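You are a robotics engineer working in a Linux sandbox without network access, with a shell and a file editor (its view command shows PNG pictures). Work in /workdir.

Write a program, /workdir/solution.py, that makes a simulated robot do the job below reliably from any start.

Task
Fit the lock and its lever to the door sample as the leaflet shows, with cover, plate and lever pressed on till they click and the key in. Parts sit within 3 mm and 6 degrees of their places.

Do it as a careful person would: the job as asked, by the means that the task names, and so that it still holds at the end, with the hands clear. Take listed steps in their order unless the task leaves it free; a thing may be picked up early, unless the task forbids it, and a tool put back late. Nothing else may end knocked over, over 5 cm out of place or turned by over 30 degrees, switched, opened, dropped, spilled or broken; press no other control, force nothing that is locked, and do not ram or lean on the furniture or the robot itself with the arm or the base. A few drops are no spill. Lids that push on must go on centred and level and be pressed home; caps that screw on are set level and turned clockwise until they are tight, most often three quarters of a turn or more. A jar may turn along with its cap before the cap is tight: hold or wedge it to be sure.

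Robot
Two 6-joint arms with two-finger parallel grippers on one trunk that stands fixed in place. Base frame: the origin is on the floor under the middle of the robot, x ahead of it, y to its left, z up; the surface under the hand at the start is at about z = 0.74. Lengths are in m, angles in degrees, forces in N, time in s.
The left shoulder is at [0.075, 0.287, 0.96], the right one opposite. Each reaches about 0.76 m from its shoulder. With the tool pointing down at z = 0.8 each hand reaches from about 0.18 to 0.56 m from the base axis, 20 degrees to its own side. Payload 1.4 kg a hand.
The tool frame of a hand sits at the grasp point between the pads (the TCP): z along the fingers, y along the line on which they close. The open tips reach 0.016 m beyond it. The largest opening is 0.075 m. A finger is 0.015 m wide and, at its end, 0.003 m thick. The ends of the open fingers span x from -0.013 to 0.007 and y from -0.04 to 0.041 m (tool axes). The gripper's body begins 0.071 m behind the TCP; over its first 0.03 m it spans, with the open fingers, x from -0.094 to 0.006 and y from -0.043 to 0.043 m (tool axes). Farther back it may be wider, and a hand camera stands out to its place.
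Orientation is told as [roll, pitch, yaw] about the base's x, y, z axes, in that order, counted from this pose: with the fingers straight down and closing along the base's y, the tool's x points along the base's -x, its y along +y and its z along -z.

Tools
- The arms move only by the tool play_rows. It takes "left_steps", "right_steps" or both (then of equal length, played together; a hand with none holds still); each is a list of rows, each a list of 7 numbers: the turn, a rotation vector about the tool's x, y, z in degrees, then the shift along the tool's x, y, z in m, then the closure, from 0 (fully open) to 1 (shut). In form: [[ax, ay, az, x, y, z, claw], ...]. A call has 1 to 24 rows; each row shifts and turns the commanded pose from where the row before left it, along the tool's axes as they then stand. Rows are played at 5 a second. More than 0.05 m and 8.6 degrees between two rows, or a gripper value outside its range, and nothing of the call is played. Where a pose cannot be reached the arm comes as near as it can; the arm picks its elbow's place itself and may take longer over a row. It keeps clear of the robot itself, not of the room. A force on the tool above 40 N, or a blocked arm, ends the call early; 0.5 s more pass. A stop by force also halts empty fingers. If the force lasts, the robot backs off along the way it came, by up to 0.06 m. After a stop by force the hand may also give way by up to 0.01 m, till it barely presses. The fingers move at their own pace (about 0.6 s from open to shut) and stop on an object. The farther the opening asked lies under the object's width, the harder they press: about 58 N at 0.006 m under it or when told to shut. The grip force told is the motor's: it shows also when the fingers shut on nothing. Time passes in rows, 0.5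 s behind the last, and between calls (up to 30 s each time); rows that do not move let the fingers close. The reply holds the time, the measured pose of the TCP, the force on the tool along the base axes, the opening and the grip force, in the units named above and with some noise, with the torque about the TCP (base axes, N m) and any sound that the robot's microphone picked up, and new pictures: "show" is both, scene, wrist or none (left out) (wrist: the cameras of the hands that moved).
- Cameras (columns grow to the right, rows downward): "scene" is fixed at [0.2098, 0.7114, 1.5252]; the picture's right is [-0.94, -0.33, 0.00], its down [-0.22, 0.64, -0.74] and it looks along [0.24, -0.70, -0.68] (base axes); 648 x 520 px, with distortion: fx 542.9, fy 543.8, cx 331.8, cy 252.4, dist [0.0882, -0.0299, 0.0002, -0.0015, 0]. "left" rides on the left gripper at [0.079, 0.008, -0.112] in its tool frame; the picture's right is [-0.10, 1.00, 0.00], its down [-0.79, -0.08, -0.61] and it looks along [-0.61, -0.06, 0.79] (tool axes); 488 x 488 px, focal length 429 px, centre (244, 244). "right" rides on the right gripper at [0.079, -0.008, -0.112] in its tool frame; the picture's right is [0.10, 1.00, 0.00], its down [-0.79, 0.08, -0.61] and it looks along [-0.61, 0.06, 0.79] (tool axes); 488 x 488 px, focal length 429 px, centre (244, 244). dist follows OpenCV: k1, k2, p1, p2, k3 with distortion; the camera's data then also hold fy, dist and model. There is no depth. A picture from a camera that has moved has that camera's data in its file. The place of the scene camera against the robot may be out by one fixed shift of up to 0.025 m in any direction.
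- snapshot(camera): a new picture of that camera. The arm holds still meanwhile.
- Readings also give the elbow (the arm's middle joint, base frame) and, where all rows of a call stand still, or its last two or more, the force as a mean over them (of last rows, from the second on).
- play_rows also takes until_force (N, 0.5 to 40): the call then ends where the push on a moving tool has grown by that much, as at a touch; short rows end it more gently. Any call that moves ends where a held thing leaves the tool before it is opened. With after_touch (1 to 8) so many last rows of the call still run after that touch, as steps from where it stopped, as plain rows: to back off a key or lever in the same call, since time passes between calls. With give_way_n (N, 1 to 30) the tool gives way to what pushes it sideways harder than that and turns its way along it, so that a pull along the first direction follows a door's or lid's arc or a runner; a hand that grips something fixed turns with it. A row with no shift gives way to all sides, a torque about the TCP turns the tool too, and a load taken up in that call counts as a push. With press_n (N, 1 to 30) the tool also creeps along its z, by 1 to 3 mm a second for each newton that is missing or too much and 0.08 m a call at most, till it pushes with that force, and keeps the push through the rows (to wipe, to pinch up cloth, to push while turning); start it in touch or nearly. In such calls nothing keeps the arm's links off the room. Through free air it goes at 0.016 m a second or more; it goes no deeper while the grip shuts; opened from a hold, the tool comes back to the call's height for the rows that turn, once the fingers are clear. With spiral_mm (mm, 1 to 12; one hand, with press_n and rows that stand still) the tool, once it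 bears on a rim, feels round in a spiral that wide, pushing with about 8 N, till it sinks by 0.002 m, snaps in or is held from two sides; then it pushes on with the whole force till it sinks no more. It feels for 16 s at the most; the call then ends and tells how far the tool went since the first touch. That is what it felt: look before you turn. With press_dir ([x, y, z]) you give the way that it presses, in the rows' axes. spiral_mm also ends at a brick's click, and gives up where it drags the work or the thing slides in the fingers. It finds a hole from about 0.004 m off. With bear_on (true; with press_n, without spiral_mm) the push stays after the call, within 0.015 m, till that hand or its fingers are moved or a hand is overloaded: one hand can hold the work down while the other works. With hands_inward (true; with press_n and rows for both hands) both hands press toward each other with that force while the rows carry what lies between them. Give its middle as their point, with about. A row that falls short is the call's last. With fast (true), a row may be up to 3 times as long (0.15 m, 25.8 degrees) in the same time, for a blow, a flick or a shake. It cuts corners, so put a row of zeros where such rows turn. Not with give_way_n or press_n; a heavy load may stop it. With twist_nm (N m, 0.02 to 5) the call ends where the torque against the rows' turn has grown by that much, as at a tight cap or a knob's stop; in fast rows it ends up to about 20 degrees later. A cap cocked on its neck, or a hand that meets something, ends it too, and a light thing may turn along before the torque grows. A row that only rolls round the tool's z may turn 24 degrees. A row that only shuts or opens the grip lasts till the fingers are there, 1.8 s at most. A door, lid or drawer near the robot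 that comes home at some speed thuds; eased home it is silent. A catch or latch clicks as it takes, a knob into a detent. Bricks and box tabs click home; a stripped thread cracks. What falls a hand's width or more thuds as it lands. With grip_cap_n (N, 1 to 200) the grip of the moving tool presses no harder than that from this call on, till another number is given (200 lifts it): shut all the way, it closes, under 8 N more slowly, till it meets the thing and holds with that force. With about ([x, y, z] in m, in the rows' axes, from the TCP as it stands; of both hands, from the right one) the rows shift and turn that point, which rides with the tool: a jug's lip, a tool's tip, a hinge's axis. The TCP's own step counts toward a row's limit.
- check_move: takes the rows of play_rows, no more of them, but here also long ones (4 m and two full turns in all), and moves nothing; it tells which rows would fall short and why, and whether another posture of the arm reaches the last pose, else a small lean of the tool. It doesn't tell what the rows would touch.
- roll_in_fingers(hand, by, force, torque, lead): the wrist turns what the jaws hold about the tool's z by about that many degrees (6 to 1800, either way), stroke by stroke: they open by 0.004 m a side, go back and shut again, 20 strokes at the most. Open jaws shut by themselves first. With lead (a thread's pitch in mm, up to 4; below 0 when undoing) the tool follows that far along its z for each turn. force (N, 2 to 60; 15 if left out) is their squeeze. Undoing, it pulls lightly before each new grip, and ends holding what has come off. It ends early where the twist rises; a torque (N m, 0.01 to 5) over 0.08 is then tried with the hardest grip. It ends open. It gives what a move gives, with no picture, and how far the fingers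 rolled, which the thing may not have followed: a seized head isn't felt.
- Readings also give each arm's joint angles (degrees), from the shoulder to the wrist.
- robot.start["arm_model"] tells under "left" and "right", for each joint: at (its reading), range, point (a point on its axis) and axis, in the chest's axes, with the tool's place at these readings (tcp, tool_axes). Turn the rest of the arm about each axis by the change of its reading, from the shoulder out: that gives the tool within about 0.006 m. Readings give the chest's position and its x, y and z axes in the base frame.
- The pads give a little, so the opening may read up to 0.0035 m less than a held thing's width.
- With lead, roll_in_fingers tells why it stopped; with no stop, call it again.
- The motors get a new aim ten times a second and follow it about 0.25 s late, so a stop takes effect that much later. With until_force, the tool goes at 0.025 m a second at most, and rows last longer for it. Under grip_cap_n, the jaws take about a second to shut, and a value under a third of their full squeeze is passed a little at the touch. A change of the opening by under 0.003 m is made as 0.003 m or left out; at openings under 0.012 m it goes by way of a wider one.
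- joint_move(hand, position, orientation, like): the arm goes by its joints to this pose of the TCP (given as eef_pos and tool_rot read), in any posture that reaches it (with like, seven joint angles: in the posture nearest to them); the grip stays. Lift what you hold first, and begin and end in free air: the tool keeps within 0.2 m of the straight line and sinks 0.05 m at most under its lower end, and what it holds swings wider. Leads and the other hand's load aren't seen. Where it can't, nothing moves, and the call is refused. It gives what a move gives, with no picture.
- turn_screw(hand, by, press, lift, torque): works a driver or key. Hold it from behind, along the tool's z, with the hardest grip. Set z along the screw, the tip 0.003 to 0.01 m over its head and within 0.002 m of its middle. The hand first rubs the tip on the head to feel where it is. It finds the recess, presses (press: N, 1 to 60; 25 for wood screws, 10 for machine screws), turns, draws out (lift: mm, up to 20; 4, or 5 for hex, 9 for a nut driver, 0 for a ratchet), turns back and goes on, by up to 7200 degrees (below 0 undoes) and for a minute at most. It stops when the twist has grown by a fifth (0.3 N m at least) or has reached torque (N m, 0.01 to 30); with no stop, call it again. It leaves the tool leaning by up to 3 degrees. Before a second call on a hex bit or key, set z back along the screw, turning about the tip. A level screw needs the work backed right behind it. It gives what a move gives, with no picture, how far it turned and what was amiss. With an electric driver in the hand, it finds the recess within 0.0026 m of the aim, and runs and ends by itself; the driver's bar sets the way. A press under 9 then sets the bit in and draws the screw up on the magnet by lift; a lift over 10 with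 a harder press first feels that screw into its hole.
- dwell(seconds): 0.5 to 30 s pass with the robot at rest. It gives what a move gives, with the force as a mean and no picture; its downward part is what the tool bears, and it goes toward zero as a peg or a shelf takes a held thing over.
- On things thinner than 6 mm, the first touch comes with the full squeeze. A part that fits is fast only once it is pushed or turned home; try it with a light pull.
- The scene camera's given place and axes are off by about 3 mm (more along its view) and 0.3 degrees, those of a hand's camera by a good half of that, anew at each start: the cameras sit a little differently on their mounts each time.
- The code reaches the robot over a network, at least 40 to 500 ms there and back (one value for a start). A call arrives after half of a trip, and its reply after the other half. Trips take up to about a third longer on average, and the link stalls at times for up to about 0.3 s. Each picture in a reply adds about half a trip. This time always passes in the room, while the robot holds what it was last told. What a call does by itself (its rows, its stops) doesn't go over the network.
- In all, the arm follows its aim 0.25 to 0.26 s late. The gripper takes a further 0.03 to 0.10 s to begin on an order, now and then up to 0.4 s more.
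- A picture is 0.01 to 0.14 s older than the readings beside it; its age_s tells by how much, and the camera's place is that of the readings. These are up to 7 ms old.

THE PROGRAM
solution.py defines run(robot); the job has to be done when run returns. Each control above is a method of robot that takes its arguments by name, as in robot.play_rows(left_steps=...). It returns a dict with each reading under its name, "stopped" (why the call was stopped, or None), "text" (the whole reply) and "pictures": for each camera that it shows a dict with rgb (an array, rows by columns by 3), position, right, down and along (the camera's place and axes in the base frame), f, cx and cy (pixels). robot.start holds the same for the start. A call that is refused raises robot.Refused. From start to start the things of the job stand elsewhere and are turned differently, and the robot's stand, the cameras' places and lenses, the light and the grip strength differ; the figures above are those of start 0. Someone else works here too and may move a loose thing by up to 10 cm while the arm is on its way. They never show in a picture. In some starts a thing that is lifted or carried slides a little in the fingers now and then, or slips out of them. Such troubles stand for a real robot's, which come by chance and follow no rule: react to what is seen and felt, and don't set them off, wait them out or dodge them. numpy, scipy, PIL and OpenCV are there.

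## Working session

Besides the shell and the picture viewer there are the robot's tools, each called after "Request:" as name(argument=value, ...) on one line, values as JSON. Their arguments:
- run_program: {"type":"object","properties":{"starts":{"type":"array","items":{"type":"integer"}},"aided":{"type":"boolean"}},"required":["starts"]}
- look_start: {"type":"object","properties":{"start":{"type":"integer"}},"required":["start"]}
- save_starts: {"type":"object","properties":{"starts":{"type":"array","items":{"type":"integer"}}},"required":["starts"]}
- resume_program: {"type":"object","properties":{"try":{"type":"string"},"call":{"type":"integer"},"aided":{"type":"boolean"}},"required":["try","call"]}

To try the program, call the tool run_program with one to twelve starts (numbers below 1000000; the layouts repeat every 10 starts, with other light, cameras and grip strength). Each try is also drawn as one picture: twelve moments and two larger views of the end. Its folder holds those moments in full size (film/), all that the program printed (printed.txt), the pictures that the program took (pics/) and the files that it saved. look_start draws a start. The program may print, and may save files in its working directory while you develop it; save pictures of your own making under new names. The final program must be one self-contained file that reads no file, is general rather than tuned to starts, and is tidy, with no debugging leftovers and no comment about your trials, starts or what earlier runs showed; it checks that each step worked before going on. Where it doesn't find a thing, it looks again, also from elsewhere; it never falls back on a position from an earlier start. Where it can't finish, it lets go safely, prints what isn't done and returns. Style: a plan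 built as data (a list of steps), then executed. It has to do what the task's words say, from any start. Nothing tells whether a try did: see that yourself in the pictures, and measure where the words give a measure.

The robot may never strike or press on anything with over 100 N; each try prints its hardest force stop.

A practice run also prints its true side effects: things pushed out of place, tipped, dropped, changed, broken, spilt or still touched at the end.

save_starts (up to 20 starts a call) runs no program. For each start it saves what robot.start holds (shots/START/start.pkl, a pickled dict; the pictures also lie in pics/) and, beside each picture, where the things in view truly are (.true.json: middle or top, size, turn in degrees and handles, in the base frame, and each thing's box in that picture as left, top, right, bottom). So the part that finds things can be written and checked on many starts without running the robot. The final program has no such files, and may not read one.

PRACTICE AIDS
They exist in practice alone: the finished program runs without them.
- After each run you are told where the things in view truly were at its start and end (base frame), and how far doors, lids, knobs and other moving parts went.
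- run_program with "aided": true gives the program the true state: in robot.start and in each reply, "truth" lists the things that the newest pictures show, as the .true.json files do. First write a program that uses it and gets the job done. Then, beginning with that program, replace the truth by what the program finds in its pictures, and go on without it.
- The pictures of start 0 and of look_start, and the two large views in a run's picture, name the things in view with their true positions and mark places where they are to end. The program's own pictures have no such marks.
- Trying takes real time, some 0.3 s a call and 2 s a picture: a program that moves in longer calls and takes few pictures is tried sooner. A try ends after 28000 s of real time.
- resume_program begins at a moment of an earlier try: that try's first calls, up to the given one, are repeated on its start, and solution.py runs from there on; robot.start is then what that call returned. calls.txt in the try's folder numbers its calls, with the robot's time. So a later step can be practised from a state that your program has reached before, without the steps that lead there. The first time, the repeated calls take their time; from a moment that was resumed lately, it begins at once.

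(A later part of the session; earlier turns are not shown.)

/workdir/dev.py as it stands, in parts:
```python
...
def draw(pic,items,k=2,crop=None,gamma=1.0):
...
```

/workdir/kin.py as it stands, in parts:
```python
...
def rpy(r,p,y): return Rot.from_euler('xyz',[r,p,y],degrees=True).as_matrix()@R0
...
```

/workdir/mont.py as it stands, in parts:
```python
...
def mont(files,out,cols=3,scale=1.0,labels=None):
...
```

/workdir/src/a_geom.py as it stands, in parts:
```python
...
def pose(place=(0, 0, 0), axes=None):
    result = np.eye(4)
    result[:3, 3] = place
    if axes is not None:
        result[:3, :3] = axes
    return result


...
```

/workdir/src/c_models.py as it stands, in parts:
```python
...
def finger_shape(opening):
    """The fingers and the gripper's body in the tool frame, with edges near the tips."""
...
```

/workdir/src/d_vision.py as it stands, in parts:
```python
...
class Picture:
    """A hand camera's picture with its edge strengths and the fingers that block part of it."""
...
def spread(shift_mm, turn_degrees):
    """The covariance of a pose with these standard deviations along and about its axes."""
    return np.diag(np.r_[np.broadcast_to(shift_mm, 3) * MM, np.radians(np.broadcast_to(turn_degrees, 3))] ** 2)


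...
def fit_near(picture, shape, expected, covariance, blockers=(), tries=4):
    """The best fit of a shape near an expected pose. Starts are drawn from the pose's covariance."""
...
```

```bash
cd /workdir && cat src/a_geom.py src/b_shape.py src/c_models.py
```

```text
import numpy as np
import cv2
from scipy.optimize import least_squares
from scipy.spatial import ConvexHull
from scipy.spatial.transform import Rotation

MM = 0.001
X, Y, Z = np.eye(3)


# ---------------------------------------------------------------- poses

def unit(v):
    v = np.asarray(v, float)
    return v / np.linalg.norm(v, axis=-1, keepdims=True)


def rot(vector):
    """The rotation matrix of a rotation vector in radians."""
    return cv2.Rodrigues(np.asarray(vector, float))[0]


def turn(axis, degrees):
    return rot(np.asarray(axis, float) * np.radians(degrees))


def rotvec(matrix):
    return Rotation.from_matrix(matrix[:3, :3]).as_rotvec()


def pose(place=(0, 0, 0), axes=None):
    result = np.eye(4)
    result[:3, 3] = place
    if axes is not None:
        result[:3, :3] = axes
    return result


def flat(x, y, z, yaw):
    return pose((x, y, z), turn(Z, yaw))


def inv(a):
    return pose(-a[:3, :3].T @ a[:3, 3], a[:3, :3].T)


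def carry(a, points):
    return np.asarray(points, float) @ a[:3, :3].T + a[:3, 3]


def nudge(six):
    """The pose of a small shift (first three) and turn (last three)."""
    return pose(six[:3], rot(six[3:6]))


def six_of(a):
    return np.r_[a[:3, 3], rotvec(a)]


def yaw_of(a):
    return np.degrees(np.arctan2(a[1, 0] - a[0, 1], a[0, 0] + a[1, 1]))


def tilt_of(a):
    return np.degrees(np.arccos(np.clip(a[2, 2], -1, 1)))


def wrap(degrees, period=360.0):
    return (degrees + period / 2) % period - period / 2


def shifted(a, by):
    return pose(a[:3, 3] + by, a[:3, :3])


def apart(a, b):
    """The distance and the angle in degrees between two poses."""
    return np.linalg.norm(a[:3, 3] - b[:3, 3]), np.degrees(np.linalg.norm(rotvec(inv(a) @ b)))


# ---------------------------------------------------------------- shapes

class Shape:
    """A rigid thing as sampled edges, round tubes and convex solids. It is built in millimetres.

    An edge sample holds its place, its direction, the normals of the two faces that meet there
    and a shade: 1 where the inner side of a hole's rim is to be the darker one, else 0.
    """

    def __init__(self):
        self.edges = np.zeros((0, 13))
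        self.tubes = []
        self.solids = []
        self.corners = []

    def samples(self, places, directions, first, second, shade=0):
        count = len(places)
        columns = [np.broadcast_to(v, (count, 3)) for v in (np.asarray(places) * MM, directions, first, second)]
        self.edges = np.vstack([self.edges, np.hstack(columns + [np.full((count, 1), shade)])])

    def line(self, a, b, first, second=None, step=3.0, shade=0):
        a, b = np.array(a, float), np.array(b, float)
        count = max(2, int(np.linalg.norm(b - a) / step + 0.37))
        share = (np.arange(count) + 0.75) / (count + 0.5)
        self.samples(a + share[:, None] * (b - a), unit(b - a), first, first if second is None else second, shade)

    def arc(self, centre, radius, face, wall=False, span=(0, 360), step=2.0, shade=0):
        count = max(10, int(np.radians(span[1] - span[0]) * radius / step + 0.37))
        angles = np.radians(span[0] + (np.arange(count) + 0.5) / count * (span[1] - span[0]))
        out = np.c_[np.cos(angles), np.sin(angles), 0 * angles]
        self.samples(centre + radius * out, np.cross(Z, out), face, out if wall else face, shade)

    def rim(self, points, face, step=3.0, shade=0, closed=True):
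        """The rim of a hole or mark in a face, counter-clockwise as seen from outside."""
        for a, b in list(zip(points, points[1:] + points[:1]))[:None if closed else -1]:
            self.line(a, b, face, step=step, shade=shade)

    def keyhole(self, centre, radius, half_width, length, shade=1, step=1.5):
        """The rim of a cylinder's profile: a round end at the centre and a blade toward -y."""
        gap = np.arcsin(half_width / radius)
        root = -radius * np.cos(gap)
        self.arc(centre, radius, Z, span=(np.degrees(gap) - 90, 270 - np.degrees(gap)), step=step, shade=shade)
        outline = [(-half_width, root, 0), (-half_width, -length, 0), (half_width, -length, 0), (half_width, root, 0)]
        self.rim([np.add(centre, p) for p in outline], Z, step, shade, closed=False)

    def solid(self, points):
        points = np.array(points, float) * MM
        planes = ConvexHull(points).equations
        self.solids.append(planes[np.unique(planes.round(6), axis=0, return_index=True)[1]])
        self.corners.append(points)

    def block(self, low, high):
        self.solid([(x, y, z) for x in (low[0], high[0]) for y in (low[1], high[1]) for z in (low[2], high[2])])

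    def box(self, low, high, step=3.0, without=()):
        """A box with its edges, but for those that border on the faces named, as '-z'."""
        ends = np.array([low, high], float)
        for k in range(3):
            i, j = (k + 1) % 3, (k + 2) % 3
            for u in (0, 1):
                for v in (0, 1):
                    if "-+"[u] + "xyz"[i] in without or "-+"[v] + "xyz"[j] in without:
                        continue
                    a, b = ends.copy()
                    a[i] = b[i] = ends[u, i]
                    a[j] = b[j] = ends[v, j]
                    self.line(a, b, np.eye(3)[i] * (2 * u - 1), np.eye(3)[j] * (2 * v - 1), step)
        self.block(low, high)

    def rod(self, a, b, radius, step=2.0, outline=True):
        a, b = np.array(a, float), np.array(b, float)
        axis = unit(b - a)
        u = unit(np.cross(axis, Y if abs(axis[1]) < 0.9 else X))
        angles = np.arange(20)[:, None] * np.pi / 10
        ring = radius * (np.cos(angles) * u + np.sin(angles) * np.cross(axis, u))
        self.solid(np.vstack([a + ring, b + ring]))
        if outline:
            count = max(2, int(np.linalg.norm(b - a) / step + 0.37))
            share = (np.arange(count)[:, None] + 0.75) / (count + 0.5)
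            self.tubes.append(((a + share * (b - a)) * MM, axis, radius * MM))

    def disc(self, radius, low, high, step=2.5):
        self.arc((0, 0, high), radius, Z, wall=True, step=step)
        self.arc((0, 0, low), radius, -Z, wall=True, step=step)
        self.rod((0, 0, low), (0, 0, high), radius)

    def seen_from(self, eye):
        """Places, directions and shades of the edges and outlines that face the eye."""
        sight = unit(eye - self.edges[:, :3])
        facing = np.maximum((sight * self.edges[:, 6:9]).sum(1), (sight * self.edges[:, 9:12]).sum(1))
        parts = [self.edges[facing > 0.03][:, [0, 1, 2, 3, 4, 5, 12]]]
        for middles, axis, radius in self.tubes:
            across = eye - middles[0]
            across = across - axis * (across @ axis)
            ratio = radius / np.linalg.norm(across)
            if ratio < 0.9:
                for side in (-1, 1):
                    out = ratio * unit(across) + side * np.sqrt(1 - ratio ** 2) * np.cross(axis, unit(across))
                    parts.append(np.c_[middles + radius * out, np.tile(np.r_[axis, 0], (len(middles), 1))])
        return np.vstack(parts)

    def hides(self, points, eye, grow=-0.15 * MM):
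        """Which of the points lie behind or in this shape, as seen from the eye."""
        hidden = np.zeros(len(points), bool)
        for planes in self.solids:
            at_point = points @ planes[:, :3].T + planes[:, 3] - grow
            at_eye = planes[:, :3] @ eye + planes[:, 3] - grow
            with np.errstate(divide="ignore", invalid="ignore"):
                share = at_point / (at_point - at_eye)
            enters = np.where((at_point > 0) & (at_eye <= 0), share, 0).max(1)
            leaves = np.where((at_point <= 0) & (at_eye > 0), share, 1).min(1)
            hidden |= ~((at_point > 0) & (at_eye > 0)).any(1) & (enters < leaves)
        return hidden


# ---------------------------------------------------------------- the things of the job
# All share the axes of the door sample: x into the door from its edge, y from the keyhole
# toward the spindle, z up.

def door_shape():
    """Origin: the middle of the spindle hole in the upper face."""
    s = Shape()
    s.box((-55.1, -169, -39.6), (94, 109.9, 0), step=6)
    s.arc((0, 0, 0), 7.7, Z, shade=1, step=1.5)
    for x in (-19, 19):
        s.arc((x, 0, 0), 3.55, Z, shade=1, step=1.5)
    s.keyhole((0, -72, 0), 9, 5.5, 25)
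    s.rim([(-55.1, 88.5, -30.4), (-55.1, -148.5, -30.4), (-55.1, -148.5, -9.2), (-55.1, 88.5, -9.2)], -X, 6)
    return s


def mortise_shape():
    """The mouth of the empty mortise, in the door's frame."""
    s = Shape()
    s.rim([(-51.9, 53.1, -12.2), (-51.9, 53.1, -27.4), (-51.9, -113.1, -27.4), (-51.9, -113.1, -12.2)],
          -X, 4, shade=1, closed=False)
    return s


def door_with_mortise():
    s = door_shape()
    s.edges = np.vstack([s.edges, mortise_shape().edges])
    s.solids.pop()
    s.block((-51.9, -169, -39.6), (94, 109.9, 0))
    s.block((-55.1, -169, -9.2), (-51.9, 109.9, 0))
    s.block((-55.1, -169, -39.6), (-51.9, 109.9, -30.4))
    return s


def lock_shape():
    """Origin: the middle of the square hole, halfway through the case."""
    s = Shape()
    s.box((-55, -147.5, -9.8), (-52, 87.5, 9.8), step=5)
    s.box((-52, -112.3, -7), (24.7, 52.3, 7), step=4, without=("-x",))
    s.keyhole((0, -72, 7), 8.9, 5.4, 24.9)
    s.arc((0, 0, 7), 10.6, Z)
    s.rim([(-4.2, -4.2, 7), (4.2, -4.2, 7), (4.2, 4.2, 7), (-4.2, 4.2, 7)], Z, 2, shade=1)
    s.rim([(-55.2, -59, -4.5), (-55.2, -94, -4.5), (-55.2, -94, 4.5), (-55.2, -59, 4.5)], -X, 2.5)
    s.block((-66, 9, -6), (-55, 38, 6))
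    angles = np.arange(10)[:, None] * np.pi / 5
    out = np.cos(angles) * Y + np.sin(angles) * Z
    for y in (73.7, -133.7):
        s.samples((-55.1, y, 0) + 2.8 * out, np.cross(-X, out), -X, -X, shade=1)
    return s


def holder_shape():
    """Origin: the middle of the upper face."""
    s = Shape()
    s.box((-70, -100, -29.5), (69.5, 99.7, 0), step=5)
    s.keyhole((-40, 25, 0), 9.1, 5.6, 25.2)
    return s


def cylinder_shape():
    """Origin: the mouth of the keyway."""
    s = Shape()
    outline = [(-5, -6.9), (-5, -21.5), (-2, -24.5), (2, -24.5), (5, -21.5), (5, -6.9)]
    sides = list(zip(outline, outline[1:]))
    normals = [unit((b[1] - a[1], a[0] - b[0], 0)) for a, b in sides]
    for z, face in ((0, Z), (-65.4, -Z)):
        s.arc((0, 0, z), 8.5, face, wall=True, span=(-54, 234), step=1.5)
        for (a, b), normal in zip(sides, normals):
            s.line((*a, z), (*b, z), face, normal, 1.5)
    for corner, first, second in zip(outline, normals[:1] + normals, normals + normals[-1:]):
        s.line((*corner, -65.4), (*corner, 0), first, second, 4)
    s.rod((0, 0, -65.4), (0, 0, 0), 8.5, step=3)
    s.solid([(*corner, z) for corner in outline for z in (0, -65.4)])
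    s.rim([(-2.1, -5.3, 0), (2.1, -5.3, 0), (2.1, 5.3, 0), (-2.1, 5.3, 0)], Z, 1.5)
    cam = [(-6.9, -28.8), (-16, -28.8), (-16, -37.6), (-6.9, -37.6)]
    for side in (-1, 1):
        s.rim([(5.05 * side, y, z) for y, z in cam[::side]], side * X, 1.5, shade=1)
    return s


def spindle_shape():
    """Origin: the middle of the upper end."""
    s = Shape()
    s.box((-4, -4, -90.3), (4, 4, -1.7), step=2.5, without=("-z", "+z"))
    for end, shoulder, face in ((0, -1.7, Z), (-92, -90.3, -Z)):
        for k in range(4):
            out, along = turn(Z, 90 * k)[:, :2].T
            s.line(4 * (out - along) + shoulder * Z, 4 * (out + along) + shoulder * Z, out, unit(out + face), 1.5)
            s.line(2.6 * (out - along) + end * Z, 2.6 * (out + along) + end * Z, face, unit(out + face), 1.5)
    return s


def rose_shape():
    """Origin: the middle of the upper face."""
    s = Shape()
    s.disc(24.9, -7.8, 0)
    s.arc((0, 0, 0), 6.2, Z, step=1.5)
    for x in (-19, 19):
        s.rod((x, 0, -17), (x, 0, -7.8), 3, step=1.2)
    return s


def cover_shape():
    """Origin: the middle of the upper face."""
    s = Shape()
    s.disc(27, -8.9, 0)
    s.arc((0, 0, 0), 6.3, Z, shade=1, step=1.3)
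    return s


def plate_shape():
    """Origin: the middle of the upper face."""
    s = Shape()
    s.disc(27, -8.9, 0)
    s.keyhole((0, 8.1, 0), 9, 5.5, 25.2)
    return s


def lever_shape():
    """Origin: the mouth of the socket."""
    s = Shape()
    s.arc((0, 0, 0), 9.45, -Z, wall=True, step=1.5)
    s.rod((0, 0, 0), (0, 0, 37), 9.45)
    s.rod((14, 0, 50.5), (121, 0, 50.5), 9.45, step=3)
    s.rod((1, 0, 39), (12, 0, 49.5), 9.45, outline=False)
    return s


def key_shape():
    """Origin: the middle of the head's upper edge."""
    s = Shape()
    s.box((-2.6, -12.3, -22.5), (2.6, 12.3, -0.2), step=1.5)
    s.box((-1.2, -4.5, -54), (1.2, 4.5, -27), step=2, without=("-z", "+z"))
    return s


def finger_shape(opening):
    """The fingers and the gripper's body in the tool frame, with edges near the tips."""
    s = Shape()
    for side in (-1, 1):
        def at(x, out, z):
            return x, side * (opening / MM / 2 + out), z
        s.line(at(6.5, 2.9, 14.5), at(6.5, 7.6, -8), X, step=1.5)
        s.line(at(6.5, 9.0, -12), at(6.5, 17.5, -32), X, step=2)
        s.line(at(6.5, 0, 16), at(6.5, 2.5, 16), X, step=1)
        s.line(at(5, 0, 15.5), at(-2, 0, 14.8), -side * Y, step=1)
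        s.line(at(-6, 0, 10.5), at(-29, 0, -21), -side * Y, step=2)
        pad = [at(6.5, 0, 16), at(-4, 0, 15), at(-22, 0, -10), at(6.5, 0, -10)]
        s.solid(pad + [at(6.5, 2.6, 16), at(-4, 2.6, 15), at(-22, 3, -10), at(6.5, 8, -10)])
        s.solid(pad[2:] + [at(-22, 3, -10), at(6.5, 8, -10), at(6.5, 24, -45), at(6.5, 27, -66),
                           at(6.5, 0, -66), at(-60, 0, -66), at(-60, 27, -66)])
    s.block((-94, -65, -101), (9, 65, -62))
    return s
```

```bash
cd /workdir && cat src/d_vision.py kin.py dev.py solution.py
```

```text
# ---------------------------------------------------------------- pictures

class Picture:
    """A hand camera's picture with its edge strengths and the fingers that block part of it."""

    def __init__(self, data, opening):
        self.rgb = data["rgb"]
        self.focal = data["f"]
        self.centre = np.array([data["cx"], data["cy"]]) - 0.5
        self.size = np.array(self.rgb.shape[1::-1])
        axes = Rotation.from_matrix(np.c_[data["right"], data["down"], data["along"]]).as_matrix()
        self.read = pose(data["position"], axes)
        self.fingers = finger_shape(opening)
        self.blockers = []
        self.smooth = cv2.GaussianBlur(self.rgb.astype(np.float32), (0, 0), 0.7)
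        self.level = cv2.GaussianBlur(self.smooth.mean(2), (0, 0), 4) + 25
        dx, dy = (cv2.Sobel(self.smooth, -1, *k, scale=1 / 8) / self.level[..., None] for k in ((1, 0), (0, 1)))
        self.slopes = dx, dy
        self.faint = max(0.012, 1.6 * np.median(np.sqrt((dx * dx + dy * dy).sum(2))[:170]))
        self.fields = {}

    def pixels(self, points):
        return self.centre + self.focal * points[..., :2] / np.maximum(points[..., 2:], 0.01)

    def field(self, blur):
        """Per pixel: the edges' doubled direction and the way in which it gets brighter, both bounded."""
        if blur not in self.fields:
            dx, dy = self.slopes
            power = (dx * dx + dy * dy).sum(2) + (2 * self.faint) ** 2
            rise = 1 / np.sqrt(3 * (power + (4 * self.faint) ** 2))
            planes = [(dx * dx - dy * dy).sum(2) / power, 2 * (dx * dy).sum(2) / power,
                      dx.sum(2) * rise, dy.sum(2) * rise]
            self.fields[blur] = cv2.GaussianBlur(np.dstack(planes).astype(np.float32), (0, 0), blur)
        return self.fields[blur]

    def unblocked(self, points, blockers=()):
        """Which points, given in the camera's frame, are in the picture and not behind something."""
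        pixels = self.pixels(points)
        free = (points[:, 2] > 0.03) & (pixels > 3).all(1) & (pixels < self.size - 4).all(1)
        for shape, place, grow in [*self.blockers, *blockers]:
            back = inv(place)
            free[free] = ~shape.hides(carry(back, points[free]), back[:3, 3], grow)
        return free

    def project(self, shape, place, blockers=(), clip=True):
        """Points, pixels, edge normals and shades of a shape that stands at `place` in the camera's frame."""
        eye = inv(place)[:3, 3]
        edges = shape.seen_from(eye)
        total = ~shape.hides(edges[:, :3], eye)
        edges = edges[total]
        if clip:
            edges = edges[self.unblocked(carry(place, edges[:, :3]), blockers)]
        pixels = self.pixels(carry(place, edges[:, :3]))
        along = unit(self.pixels(carry(place, edges[:, :3] + 1e-4 * edges[:, 3:6])) - pixels + 1e-12)
        return edges[:, :3], pixels, np.c_[along[:, 1], -along[:, 0]], edges[:, 6]

    def crossings(self, pixels, normals, shades, reach, most=5):
        """Offsets and strengths of the strongest edges that lie across each normal, within reach."""
        steps = np.arange(-reach - 1, reach + 1.01, 0.5)
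        along = np.c_[-normals[:, 1], normals[:, 0]]
        profile = 0
        for k in (-1.5, 0, 1.5):
            grid = ((pixels + k * along)[:, None] + steps[None, :, None] * normals[:, None]).astype(np.float32)
            profile = profile + cv2.remap(self.smooth, grid, None, cv2.INTER_CUBIC, borderMode=cv2.BORDER_REPLICATE)
        level = self.level[pixels[:, 1].astype(int), pixels[:, 0].astype(int)]
        slope = (profile[:, 2:] - profile[:, :-2]) / (3 * level[:, None, None])
        size = np.linalg.norm(slope, axis=2)
        before, here, after = size[:, :-2], size[:, 1:-1], size[:, 2:]
        peak = (here > after) & (here >= before) & ~((shades[:, None] > 0) & (slope[:, 1:-1].sum(2) > 0))
        offsets = steps[2:-2] + 0.25 * (before - after) / np.minimum(before - 2 * here + after, -1e-9)
        order = np.argsort(-here * peak, axis=1)[:, :most]
        here, peak, offsets = (np.take_along_axis(v, order, 1) for v in (here, peak, offsets))
        strength = peak * here ** 2 / (here ** 2 + (1.5 * self.faint) ** 2) * (0.75 + 0.25 * here / (here + 0.1))
        return np.where(peak, offsets, 0), strength


class Fit:
    """Where a shape stands in a camera's frame, how well its edges agree, and what they tell."""

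    def __init__(self, place, quality=0.0, count=0, information=None):
        self.place, self.quality, self.count, self.information = place, quality, count, information

    def good(self, quality=0.42, count=30):
        return self.quality >= quality and self.count >= count


def pixel_slopes(picture, place, points, normals):
    """How far each edge point moves along its normal as the shape shifts and turns in its own frame."""
    seen = carry(place, points)
    pull = picture.focal / seen[:, 2:] * np.c_[normals, -(normals * seen[:, :2]).sum(1) / seen[:, 2]]
    pull = pull @ place[:3, :3]
    return np.c_[pull, np.cross(points, pull)]


def refine(picture, shape, start, expected, stiffness, blockers=(), reach=6.0):
    """Draws a shape onto the picture's edges, first loosely, then tightly, held by a prior pose."""
    place = start
    for reach, widths in ((reach, np.geomspace(reach / 2, 1.0, 6)), (3.0, (1.0, 0.8, 0.6, 0.5, 0.5))):
        points, pixels, normals, shades = picture.project(shape, place, blockers)
        if len(points) < 8:
            return Fit(place)
        offsets, strength = picture.crossings(pixels, normals, shades, reach)
        for width in widths:
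            misses = offsets - ((picture.pixels(carry(place, points)) - pixels) * normals).sum(1)[:, None]
            likely = strength * np.exp(-0.5 * (misses / width) ** 2)
            share = likely / (likely.sum(1, keepdims=True) + 0.12)
            slopes = pixel_slopes(picture, place, points, normals)
            scale = 1 / (2.0 * width) ** 2
            information = scale * (slopes.T * share.sum(1)) @ slopes
            pull = scale * slopes.T @ (share * misses).sum(1) - stiffness @ six_of(inv(expected) @ place)
            place = place @ nudge(np.linalg.solve(information + stiffness, pull))
    quality = (strength * np.exp(-0.5 * (misses / 0.7) ** 2)).max(1).mean()
    return Fit(place, quality, len(points), information)


def spread(shift_mm, turn_degrees):
    """The covariance of a pose with these standard deviations along and about its axes."""
    return np.diag(np.r_[np.broadcast_to(shift_mm, 3) * MM, np.radians(np.broadcast_to(turn_degrees, 3))] ** 2)


def agreement(picture, blur, pixels, normals, shades, free):
    """The mean agreement of edge samples with the picture, for many placings at once."""
    columns, rows = (np.clip(pixels[..., k] + 0.5, 0, picture.size[k] - 1).astype(np.int32) for k in (0, 1))
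    nx, ny = normals[..., 0], normals[..., 1]
    weights = np.stack([nx * nx - ny * ny, 2 * nx * ny, -1.5 * nx * shades, -1.5 * ny * shades], -1)
    values = np.einsum("...k,...k->...", picture.field(blur)[rows, columns], weights.astype(np.float32))
    visible = free[rows, columns]
    return (values * visible).sum(-1) / np.maximum(visible.sum(-1), 0.7 * len(shades))


def fit_near(picture, shape, expected, covariance, blockers=(), tries=4):
    """The best fit of a shape near an expected pose. Starts are drawn from the pose's covariance."""
    stiffness = np.linalg.inv(covariance)
    points, pixels, normals, shades = picture.project(shape, expected, blockers)
    if len(points) < 8:
        return Fit(expected)
    slopes = pixel_slopes(picture, expected, points, normals)
    reach = np.sqrt(np.mean(np.einsum("ij,jk,ik->i", slopes, covariance, slopes)))
    starts = [expected]
    if reach > 1.5:
        keep = slice(None, None, max(1, len(points) // 110))
        random = np.random.default_rng(0)
        root = np.linalg.cholesky(covariance)
        draws, free = np.zeros((1, 6)), np.ones(picture.size[::-1], bool)
        for size, blur in ((1.2, 3.0), (0.5, 2.0), (0.25, 1.2), (0.12, 1.2)):
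            draws = np.repeat(draws, 900 // len(draws), 0)
            draws = draws + size * random.normal(size=draws.shape)
            moves = draws @ root.T
            moved = points[keep] @ Rotation.from_rotvec(moves[:, 3:]).as_matrix().transpose(0, 2, 1) + moves[:, None, :3]
            score = agreement(picture, blur, picture.pixels(carry(expected, moved)), normals[keep], shades[keep], free)
            draws = draws[np.argsort(0.001 * (draws ** 2).sum(1) - score)[:15]]
        starts += [expected @ nudge(root @ draw) for draw in draws[:tries - 1]]
    fits = [refine(picture, shape, start, expected, stiffness, blockers, np.clip(2 * reach, 3, 7) if k == 0 else 4.0)
            for k, start in enumerate(starts)]

    def merit(fit):
        off = six_of(inv(expected) @ fit.place)
        return fit.quality * min(1, fit.count / (0.8 * len(points))) - 0.002 * off @ stiffness @ off
    return max(fits, key=merit)


def sweep(picture, camera, shape, resting, area, yaws, step, most=4):
    """Likely world poses of a shape that rests as `resting` says, anywhere in the area (x0, x1, y0, y1)."""
    rows, columns = np.mgrid[0:picture.size[1]:4, 0:picture.size[0]:4] + 2.0
    rays = np.c_[(np.c_[columns.ravel(), rows.ravel()] - picture.centre) / picture.focal, np.ones(rows.size)]
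    free = picture.unblocked(0.2 * rays).reshape(rows.shape).repeat(4, 0).repeat(4, 1)
    back = inv(camera)
    tile = 20 * step
    offsets = np.stack(np.meshgrid(*[(np.arange(20) - 9.5) * step] * 2, [0.0]), -1).reshape(-1, 3)
    found = []
    for x in np.arange(area[0] + tile / 2, area[1] + tile / 2, tile):
        for y in np.arange(area[2] + tile / 2, area[3] + tile / 2, tile):
            middles = carry(back, offsets[::7] + (x, y, resting[2, 3]))
            if not picture.unblocked(middles).any():
                continue
            blur = float(np.clip(np.round(step * picture.focal / middles[:, 2].mean() * 1.2) / 2, 1, 4))
            for yaw in yaws:
                place = flat(x, y, 0, yaw) @ resting
                points, _, normals, shades = picture.project(shape, back @ place, clip=False)
                keep = slice(None, None, max(1, len(points) // 70))
                seen = carry(back @ place, points[keep])[None] + (offsets @ back[:3, :3].T)[:, None]
                score = agreement(picture, blur, picture.pixels(seen.astype(np.float32)), normals[keep], shades[keep], free)
                found.append((score.max() * np.sqrt(blur), shifted(place, offsets[score.argmax()])))
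    found.sort(key=lambda entry: -entry[0])
    best = []
    for score, place in found[:60]:
        if len(best) < most and all(np.dot(apart(place, other), (100, 0.05)) > 1.2 for _, other in best):
            best.append((score, place))
    return best
import numpy as np, pickle
from scipy.spatial.transform import Rotation as Rot
from scipy.optimize import least_squares
R0=np.diag([-1.,1,-1])
def rpy(r,p,y): return Rot.from_euler('xyz',[r,p,y],degrees=True).as_matrix()@R0
def torpy(R): return Rot.from_matrix(R@R0).as_euler('xyz',degrees=True)
class Arm:
    def __init__(s,start,h):
        m=start['arm_model'][h]; idx=[0,1,3,4,5,6]
        s.at=np.array(m['at'])[idx]; s.rng=np.array(m['range'])[idx]
        c=np.array(start['chest position'])
        s.pt=np.array(m['point'])[idx]+c; s.ax=np.array(m['axis'])[idx]; s.ax/=np.linalg.norm(s.ax,axis=1)[:,None]
        s.tcp=np.array(m['tcp'])+c; s.R=Rot.from_matrix(np.array(m['tool_axes']).T).as_matrix()
    def fk(s,q):
        R=np.eye(3);t=np.zeros(3)
        for i in range(6):
            Ri=Rot.from_rotvec(s.ax[i]*np.radians(q[i]-s.at[i])).as_matrix()
            t=t+R@(s.pt[i]-Ri@s.pt[i]);R=R@Ri
        return R@s.tcp+t,R@s.R
    def ik(s,p,R,q0=None):
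        def f(q):
            a,B=s.fk(q); return np.r_[a-p,0.2*Rot.from_matrix(B@R.T).as_rotvec()]
        r=least_squares(f,s.at if q0 is None else q0,bounds=(s.rng[:,0],s.rng[:,1]),x_scale=50)
        return r.x,np.linalg.norm(r.fun)
if __name__=='__main__':
    st=pickle.load(open('shots/0/start.pkl','rb'))
    a=Arm(st,'left')
    for q in ([0,0,90,0,90,0],[0,0,90,88,90,0],[0,0,90,88,90,30],[0,0,90,0,120,0]):
        p,R=a.fk(np.array(q)); print(q,p.round(4),torpy(R).round(1))
    for pitch in (10,0,-10,-20,-30,-45,-60,-90):
        print('pitch',pitch,end=': ')
        for z in (0.75,0.8,0.85,0.9,0.95,1.0):
            ok=[x for x in np.arange(0.2,0.9,0.01) if a.ik(np.array([x,0.3,z]),rpy(0,pitch,0),np.array([0,30,90,20,90,0]))[1]<1e-4]
            print(z,(round(min(ok)-.06,2),round(max(ok)-.06,2)) if ok else None,end='  ')
        print()
import glob,pickle,sys,json,time
for _f in sorted(glob.glob('/workdir/src/*.py')): exec(compile(open(_f).read(),_f,'exec'))
sys.path.insert(0,'/workdir');import mont
np.set_printoptions(precision=2,suppress=True,linewidth=200)
def draw(pic,items,k=2,crop=None,gamma=1.0):
    im=cv2.resize((((pic.rgb[:,:,::-1]/255.)**gamma)*255).astype('u1'),None,fx=k,fy=k,interpolation=cv2.INTER_CUBIC);U=[]
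    for it in items:
        P,u,n,sh=pic.project(it[0],it[1],it[2] if len(it)>2 else ())
        if not len(u): continue
        o,s=pic.crossings(u,n,sh,3);g=(s*np.exp(-.5*(o/.7)**2)).max(1);U.append(u)
        for a,gg in zip(u,g): cv2.circle(im,tuple(((a+.5)*k*8-4).astype(int)),8,(0,255,0) if gg>.4 else (0,0,255),-1,cv2.LINE_AA,3)
    if crop:
        c=((U[0].min(0)+U[0].max(0))/2*k).astype(int) if U else np.array([244*k,200*k]);x0=np.clip(c[0]-crop[0]//2,0,488*k-crop[0]);y0=np.clip(c[1]-crop[1]//2,0,488*k-crop[1])
        return im[y0:y0+crop[1],x0:x0+crop[0]]
    return im
def truth(s):
    d={}
    for ss in (s%10,s%10+10):
      for c in ['scene','left','right']:
        for t in json.load(open(f'/workdir/shots/{ss}/pics/000_{c}.true.json'))['things']: d[t['name']]=t
    return d
import sys,pickle,numpy as np,time
sys.path.insert(0,'/workdir')
from kin import *
def run(robot):
    st=robot.start;log=[];t0=time.time()
    def go(h,r,az,z,pitch,pic=True):
        sg=1 if h=='left' else -1;a=np.radians(az)
        try: rr=robot.joint_move(hand=h,position=[0.06+r*np.cos(a),sg*(0.3+r*np.sin(a)),z],orientation=[0,-pitch,sg*az])
        except robot.Refused as e: print('refused',h,r,az,z,pitch,e);return
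        if pic: rec(h,rr)
    def rec(h,rr):
        rr=dict(rr);rr['hand']=h;rr['pic']=robot.snapshot(camera=h)['pictures'][h];log.append(rr)
    go('right',0.2,15,1.01,3,False)
    for h in ('left','right'):
        for v in [(0.2,-40,1.01,3),(0.33,-35,1.07,20),(0.42,-33,1.0,24),(0.33,8,1.07,20),(0.2,10,1.01,3)]: go(h,*v)
    for c in (0.3,0.6,0.85):
        rr=robot.play_rows(left_steps=[[0,0,0,0,0,0,c]]*3);rec('left',rr)
    pickle.dump((st,log),open('log.pkl','wb'));print(time.time()-t0)
```

View /workdir/start0/pics/000_scene.png

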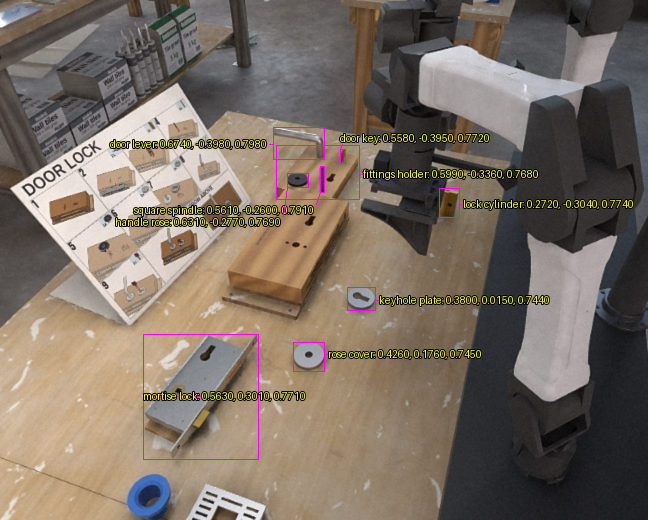

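```bash
cd /workdir && cat tmp/dims.py tmp/t_fing.py; python3 - <<'E'
import pickle,mont,cv2
st,log=pickle.load(open('runs/007_start12/log.pkl','rb'))
print(st.keys()); print(log[0].keys()); print(log[0]['text'])
print(st['arm_model']['left'])
mont.mont([l['pic']['rgb'][:,:,::-1] for l in log[:12]],'tmp/a.png',4,0.9,[str(i) for i in range(12)])
E
```

```text
import pickle,sys
for f in ('a_geom','b_shape'): exec(open('/workdir/src/'+f+'.py').read())
sys.path.insert(0,'/workdir');import mont
class Pic:
    def __init__(s,p):
        s.rgb=p['rgb'];s.f=p['f'];s.c=np.array([p['cx'],p['cy']])-0.5
        s.T=pose(p['position'],Rotation.from_matrix(np.c_[p['right'],p['down'],p['along']]).as_matrix())
        s.im=cv2.GaussianBlur(p['rgb'].astype('f4')/16,(0,0),0.7)
        s.mask=np.ones((488,488),bool)
    def px(s,P): return s.c+s.f*P[:,:2]/P[:,2:]
def fmask(h):
    m=np.ones((488,488),'u1')
    polys=[[(122,188),(138,192),(145,390),(0,488),(0,298),(85,228)],[(345,168),(362,170),(400,222),(488,275),(488,488),(355,400)],[(0,430),(240,380),(488,365),(488,488),(0,488)]]
    for q in polys: cv2.fillPoly(m,[np.array(q)],0)
    return (m if h=='left' else m[:,::-1])>0
def match(pic,shape,M,rng):
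    eye=inv(M)[:3,3]; e=shape.seen_from(eye); idx=np.arange(len(e))
    P=carry(M,e[:,:3]);u=pic.px(P);t=unit(pic.px(carry(M,e[:,:3]+1e-4*e[:,3:6]))-u);n=np.c_[t[:,1],-t[:,0]]
    ok=(P[:,2]>0.03)&(u>4).all(1)&(u<483).all(1)&~shape.hides(e[:,:3],eye)
    ok[ok]=pic.mask[u[ok,1].astype(int),u[ok,0].astype(int)]
    idx,u,t,n,e=idx[ok],u[ok],t[ok],n[ok],e[ok]
    if not len(idx): return idx,u,n,u,np.zeros(0)
    s=np.arange(-rng-1,rng+1.01,0.5)
    prof=0
    for k in (-1.2,0,1.2):
        g=(u+k*t)[:,None]+s[None,:,None]*n[:,None]
        prof=prof+cv2.remap(pic.im,g[...,0].astype('f4'),g[...,1].astype('f4'),cv2.INTER_CUBIC,borderMode=cv2.BORDER_REPLICATE)/3
    d=prof[:,2:]-prof[:,:-2];m=np.linalg.norm(d,axis=2);s=s[1:-1]
    m=np.where((e[:,6:7]>0)&(d.sum(2)>0),0,m)
    pk=(m[:,1:-1]>m[:,2:])&(m[:,1:-1]>=m[:,:-2])
    sc=np.where(pk,m[:,1:-1],0)*np.exp(-0.5*(s[1:-1]/(0.6*rng))**2)
    k=sc.argmax(1)+1;i=np.arange(len(k))
    a,b,c=m[i,k-1],m[i,k],m[i,k+1]
    off=s[k]+0.25*(a-c)/np.minimum(a-2*b+c,-1e-6)
    w=np.clip(b/0.6,0,1)*(sc.max(1)>0.1)
    return idx,u,n,u+np.clip(off,-rng,rng)[:,None]*n,w
def draw(pic,shape,M,k=2,crop=None):
    idx,u,n,q,w=match(pic,shape,M,2)
    im=cv2.resize(pic.rgb[:,:,::-1].copy(),None,fx=k,fy=k,interpolation=cv2.INTER_CUBIC)
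    for a,b,ww in zip(u,q,w):
        cv2.circle(im,tuple(((a+.5)*k*8-4).astype(int)),8,(0,255,0) if ww>0 and np.linalg.norm(a-b)<.6 else (0,0,255),-1,cv2.LINE_AA,3)
    if crop:
        c=((u.min(0)+u.max(0))/2*k).astype(int);x0=np.clip(c[0]-crop[0]//2,0,488*k-crop[0]);y0=np.clip(c[1]-crop[1]//2,0,488*k-crop[1])
        return im[y0:y0+crop[1],x0:x0+crop[0]]
    return im[:280*k]
def fit1(pic,shape,M,rngs=(14,10,7,5,3,2,2),prior=(0.02,0.05)):
    M0=M
    for rng in rngs:
        idx,u,n,q,w=match(pic,shape,M,rng); P=shape.seen_from(inv(M)[:3,3])[idx,:3]
        def f(x):
            r=w*((pic.px(carry(M@nudge(x),P))-q)*n).sum(1)/(0.15*rng)
            return np.r_[r/(1+r*r)**.4,six_of(inv(M0)@M@nudge(x))/np.repeat(prior,3)]
        M=M@nudge(least_squares(f,np.zeros(6),x_scale=0.001,max_nfev=15).x)
    r=np.abs(((u-q)*n).sum(1))
    return M,np.mean((r<0.6)&(w>0))
def search(pic,shape,M,rng=30,yaws=(0,)):
    best=(-1,M)
    gx=cv2.GaussianBlur(cv2.Sobel(pic.im,-1,1,0).sum(2),(0,0),1.5);gy=cv2.GaussianBlur(cv2.Sobel(pic.im,-1,0,1).sum(2),(0,0),1.5)
    for yw in yaws:
      M1=M@flat(0,0,0,yw);e=shape.seen_from(inv(M1)[:3,3]);e=e[~shape.hides(e[:,:3],inv(M1)[:3,3])]
      for dx in np.arange(-rng,rng+1,1.5):
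        for dy in np.arange(-rng,rng+1,1.5):
            N=M1@pose((dx*MM,dy*MM,0));u=pic.px(carry(N,e[:,:3]));t=unit(pic.px(carry(N,e[:,:3]+1e-4*e[:,3:6]))-u)
            ok=(u>1).all(1)&(u<486).all(1);ui=u[ok].round().astype(int);g=(gx[ui[:,1],ui[:,0]]*t[ok,1]-gy[ui[:,1],ui[:,0]]*t[ok,0])*pic.mask[ui[:,1],ui[:,0]]
            sc=np.where(e[ok,6]>0,3*np.clip(-g,0,8),np.clip(abs(g),0,4)).sum()
            if sc>best[0]: best=(sc,N)
    return best[1]
def fitdims(build,D,free,pics,Ms,its=(3,2,2,1.5)):
    D=dict(D);Ms=list(Ms)
    for rng in its:
        sh=build(D);rows=[];rhs=[];nd=len(free)
        var=[build({**D,k:D[k]+1e-4}) for k in free]
        for j,(pic,M) in enumerate(zip(pics,Ms)):
            idx,u,n,q,w=match(pic,sh,M,rng);eye=inv(M)[:3,3];e=sh.seen_from(eye);P=e[idx,:3]
            r=((u-q)*n).sum(1);w=w/np.sqrt(1+(r/0.4)**2)
            J=np.zeros((len(r),nd+6*len(pics)))
            for k,v in enumerate(var):
                e2=v.seen_from(eye)
                if len(e2)==len(e): J[:,k]=((pic.px(carry(M,e2[idx,:3]))-u)*n).sum(1)/1e-4
            for k in range(6): J[:,nd+6*j+k]=((pic.px(carry(M@nudge(np.eye(6)[k]*1e-6),P))-u)*n).sum(1)/1e-6
            rows.append(J*w[:,None]);rhs.append(-r*w)
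        J=np.vstack(rows);H=J.T@J+np.diag(np.r_[np.ones(nd)*.1,np.ones(6*len(pics))*100]);x=np.linalg.solve(H,J.T@np.concatenate(rhs))
        for k,name in enumerate(free): D[name]+=x[k]
        Ms=[M@nudge(x[nd+6*j:nd+6*j+6]) for j,M in enumerate(Ms)]
    sd=np.sqrt(np.diag(np.linalg.inv(H)))*0.3
    print(' '.join('%s=%.2f(%.2f)'%(k,D[k],sd[i]) for i,k in enumerate(free)))
    return D,Ms
st,log=pickle.load(open('/workdir/runs/004_start0/log.pkl','rb'))
pics=[Pic(r['pic']) for r in log]
for p,r in zip(pics,log): p.mask=fmask(r['hand'])
def multi(pic,sh,M,n=20,sd=(0.002,0.012),rngs=(7,5,3,2)):
    g=np.random.default_rng(0);best=(M,-1)
    for k in range(n):
        r=fit1(pic,sh,M@nudge(g.normal(size=6)*np.repeat(sd,3)*(k>0)),rngs)
        if r[1]>best[1]: best=r
    return best
exec(open('/workdir/dev.py').read())
from kin import rpy
ims=[]
for s in range(10,20):
    st,log=pickle.load(open(f'runs/007_start{s}/log.pkl','rb'));out=[]
    for i in (0,1,4,10,12,5,8,9):
        r=log[i];h=r['hand'];p=Picture(r['pic'],r[h+'_gripper_width']);M=inv(p.read)@pose(r[h+'_eef_pos'],rpy(*r[h+'_tool_rot']))
        sh=finger_shape(r[h+'_gripper_width']);sh.solids=[]
        f=fit_near(p,sh,M,spread(2.5,0.1));out.append('%s%.2f'%((six_of(inv(M)@f.place)[:3]*1e3).round(1),f.quality))
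        if s in(13,15) and i in(4,12,9): ims.append(draw(p,[(sh,f.place)],2,(640,330)))
    print(s,' '.join(out).replace('  ',' '))
mont.mont(ims,'tmp/a.png',3,1)
dict_keys(['stopped', 'text', 'time_s', 'left_eef_pos', 'left_tool_rot', 'left_force', 'left_moment', 'left_gripper_width', 'left_gripper_force', 'left_joint angles', 'left_elbow', 'right_eef_pos', 'right_tool_rot', 'right_force', 'right_moment', 'right_gripper_width', 'right_gripper_force', 'right_joint angles', 'right_elbow', 'chest position', 'chest axes', 'pictures', 'arm_model'])
dict_keys(['stopped', 'text', 'time_s', 'left_eef_pos', 'left_tool_rot', 'left_force', 'left_moment', 'left_gripper_width', 'left_gripper_force', 'left_joint angles', 'left_elbow', 'right_eef_pos', 'right_tool_rot', 'right_force', 'right_moment', 'right_gripper_width', 'right_gripper_force', 'right_joint angles', 'right_elbow', 'chest position', 'chest axes', 'pictures', 'hand', 'pic'])
time_s: 2.1
left_eef_pos: [0.2128, 0.1706, 1.0095]
left_tool_rot: [0.1, -2.7, -39.9]
left_force: [2.4, -2.8, 2.1]
left_moment: [0.04, 0.01, 0.02]
left_gripper_width: 0.0749
left_gripper_force: 0.1
left_joint angles: [40.3, -8.2, 0.0, 105.0, 80.5, 90.1, 0.4]
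left_elbow: [0.0472, 0.3108, 1.221]
right_eef_pos: [0.2555, -0.3511, 1.01]
right_tool_rot: [0.1, -3.3, -14.7]
right_force: [2.4, -1.2, 2.2]
right_moment: [0.08, 0.0, 0.08]
right_gripper_width: 0.0749
right_gripper_force: 0.1
right_joint angles: [-14.7, -8.3, 0.0, 104.9, 80.1, 89.9, 0.0]
right_elbow: [0.0429, -0.295, 1.2211]
chest position: [0.0, 0.0001, 0.9599]
chest axes: [[1.0, 0.0001, 0.0], [-0.0001, 1.0, 0.0], [0.0, 0.0, 1.0]]
{'at': [50.39, 30.06, 0.0, 65.36, 84.01, 89.66, 50.27], 'range': [[-148.0, 173.0], [-88.0, 118.0], [0.0, 0.0], [2.0, 175.0], [-88.0, 88.0], [2.0, 178.0], [-118.0, 118.0]], 'point': [[0.06, 0.3, -0.0409], [0.0727, 0.2846, 0.0], [0.0727, 0.2846, 0.0], [0.157, 0.1827, 0.2285], [0.3162, -0.0096, 0.2651], [0.3418, -0.0405, 0.1915], [0.3167, -0.0105, 0.1558]], 'axis': [[0.0, 0.0, -1.0], [0.7704, 0.6376, 0.0], [0.0, 0.0, 0.0], [0.7704, 0.6376, 0.0], [0.7704, 0.6376, 0.0], [0.6376, -0.7703, 0.0099], [-0.0017, 0.0115, 0.9999]], 'slides': [False, False, False, False, False, False, False], 'tcp': [0.273, -0.0119, 0.0247], 'tool_axes': [[-1.0, 0.002, -0.0018], [0.002, 0.9999, -0.0114], [0.0017, -0.0115, -0.9999]]}
```

View /workdir/tmp/a.png

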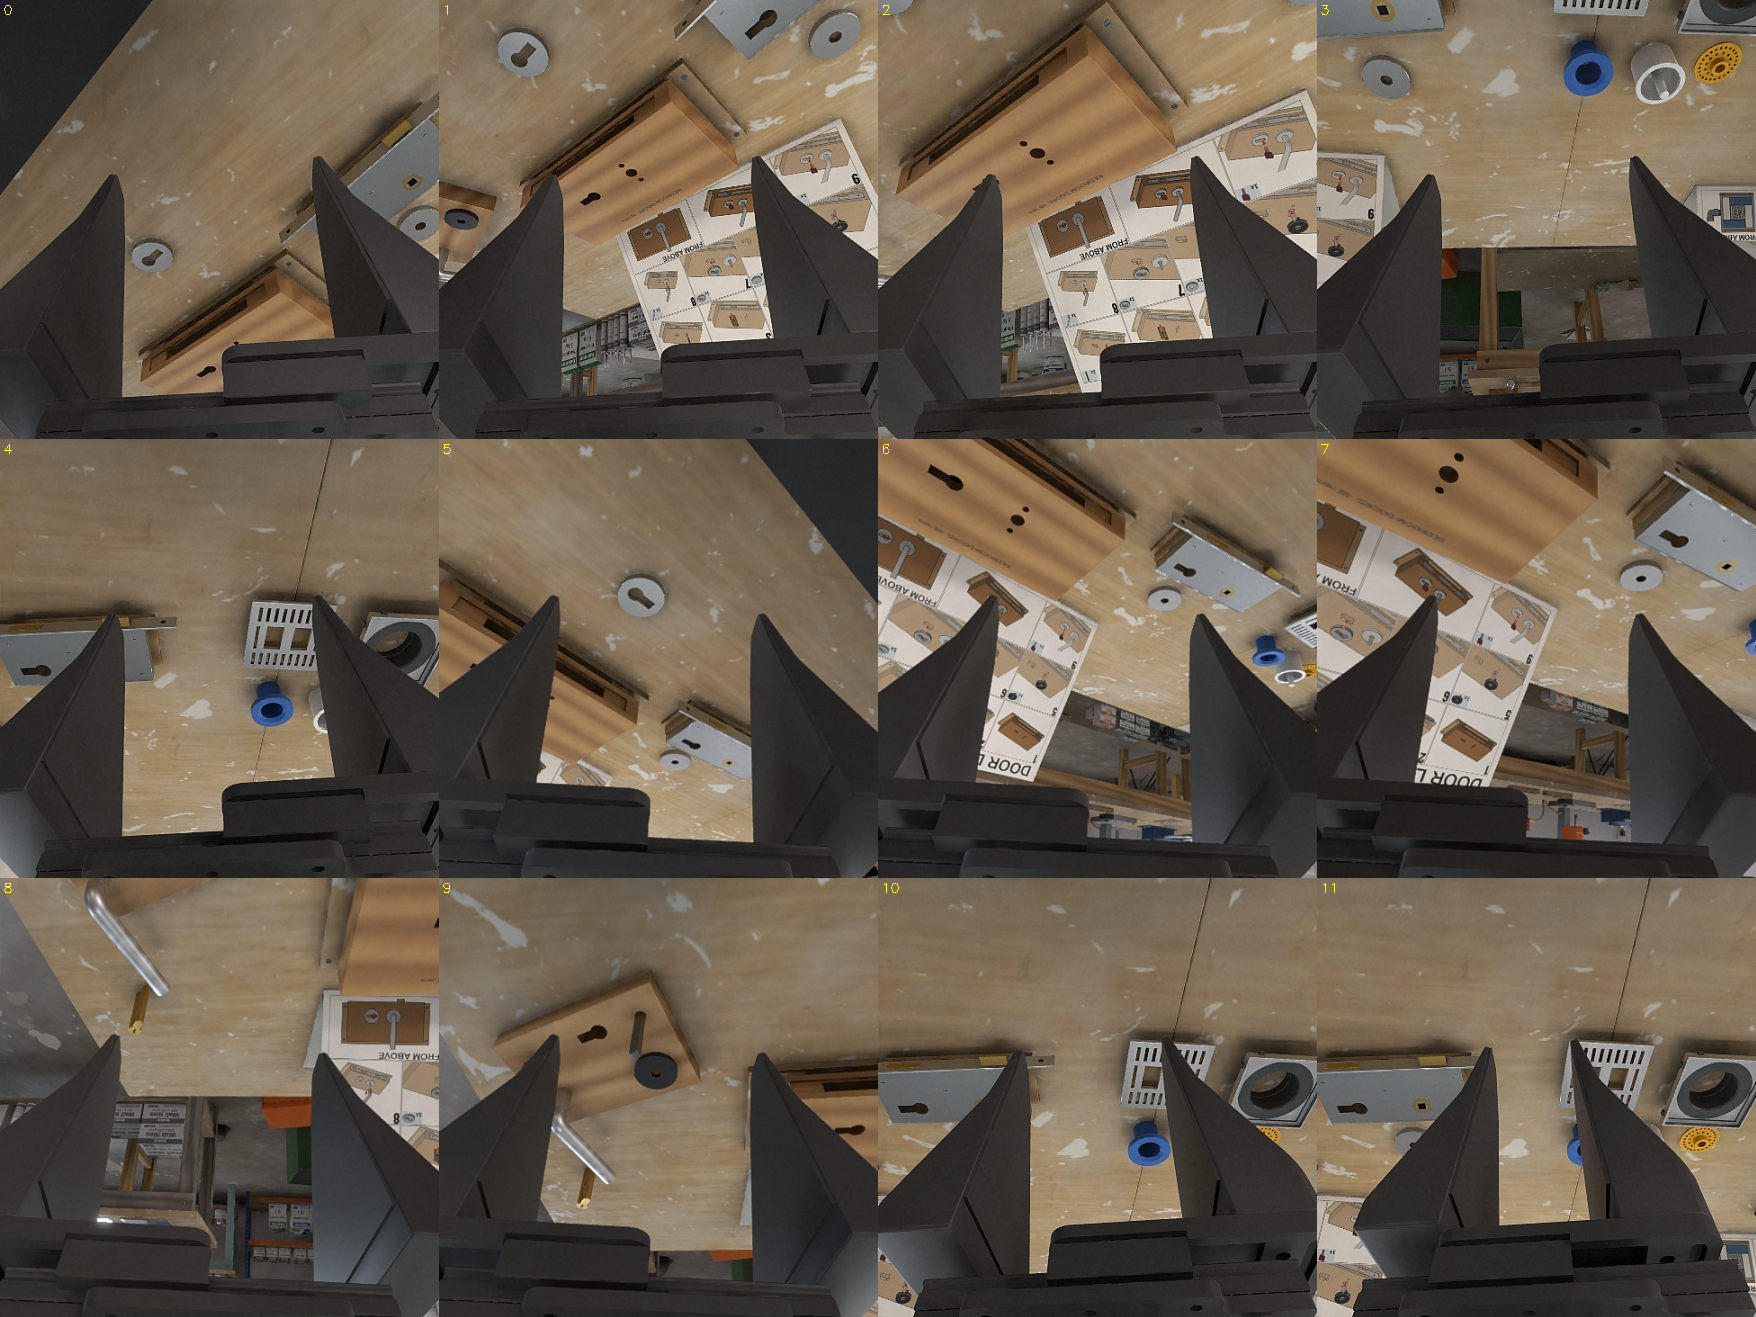

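```bash
cd /workdir && cat > tmp/fing2.py <<'E'
exec(open('/workdir/dev.py').read())
from kin import rpy
ims=[]
for s,i in ((13,4),(15,9),(13,12),(16,11)):
    st,log=pickle.load(open(f'runs/007_start{s}/log.pkl','rb'))
    r=log[i];h=r['hand'];p=Picture(r['pic'],r[h+'_gripper_width']);M=inv(p.read)@pose(r[h+'_eef_pos'],rpy(*r[h+'_tool_rot']))
    sh=finger_shape(r[h+'_gripper_width']);sh.solids=[]
    f=fit_near(p,sh,M,spread(2.5,0.1))
    ims.append(draw(p,[(sh,f.place)],2,None,0.5)[280:976])
    print(r['pic']['position'],r['pic']['right'],r['pic']['f'],r[h+'_eef_pos'],r[h+'_tool_rot'],r[h+'_joint angles'],inv(M)[:3,3]*1e3)
mont.mont(ims,'tmp/a.png',2,0.9)
E
python3 tmp/fing2.py
```

```text
[0.17 0.33 1.12] [-0.07  1.    0.01] 429.2 [0.2582, 0.3349, 1.0104] [0.0, -3.0, 9.9] [-10.0, -8.2, 0.0, 104.8, 80.4, 90.0, -0.1] [  79.86    7.53 -111.33]
[ 0.17 -0.33  1.12] [ 0.08  1.   -0.01] 429.2 [0.2581, -0.3334, 1.0107] [0.0, -2.9, -9.9] [-9.6, -8.2, 0.0, 104.8, 80.5, 90.0, 0.3] [  79.49   -7.54 -112.27]
[0.17 0.33 1.12] [-0.07  1.    0.01] 429.2 [0.2571, 0.3345, 1.0098] [0.0, -2.8, 9.8] [-9.9, -8.3, 0.0, 105.1, 80.4, 90.0, -0.1] [  79.72    7.49 -111.33]
[0.17 0.33 1.12] [-0.08  1.    0.01] 429.2 [0.2574, 0.3349, 1.0097] [0.2, -3.0, 10.0] [-9.9, -8.4, 0.0, 105.1, 80.3, 90.2, 0.1] [  78.41    8.12 -111.43]
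```

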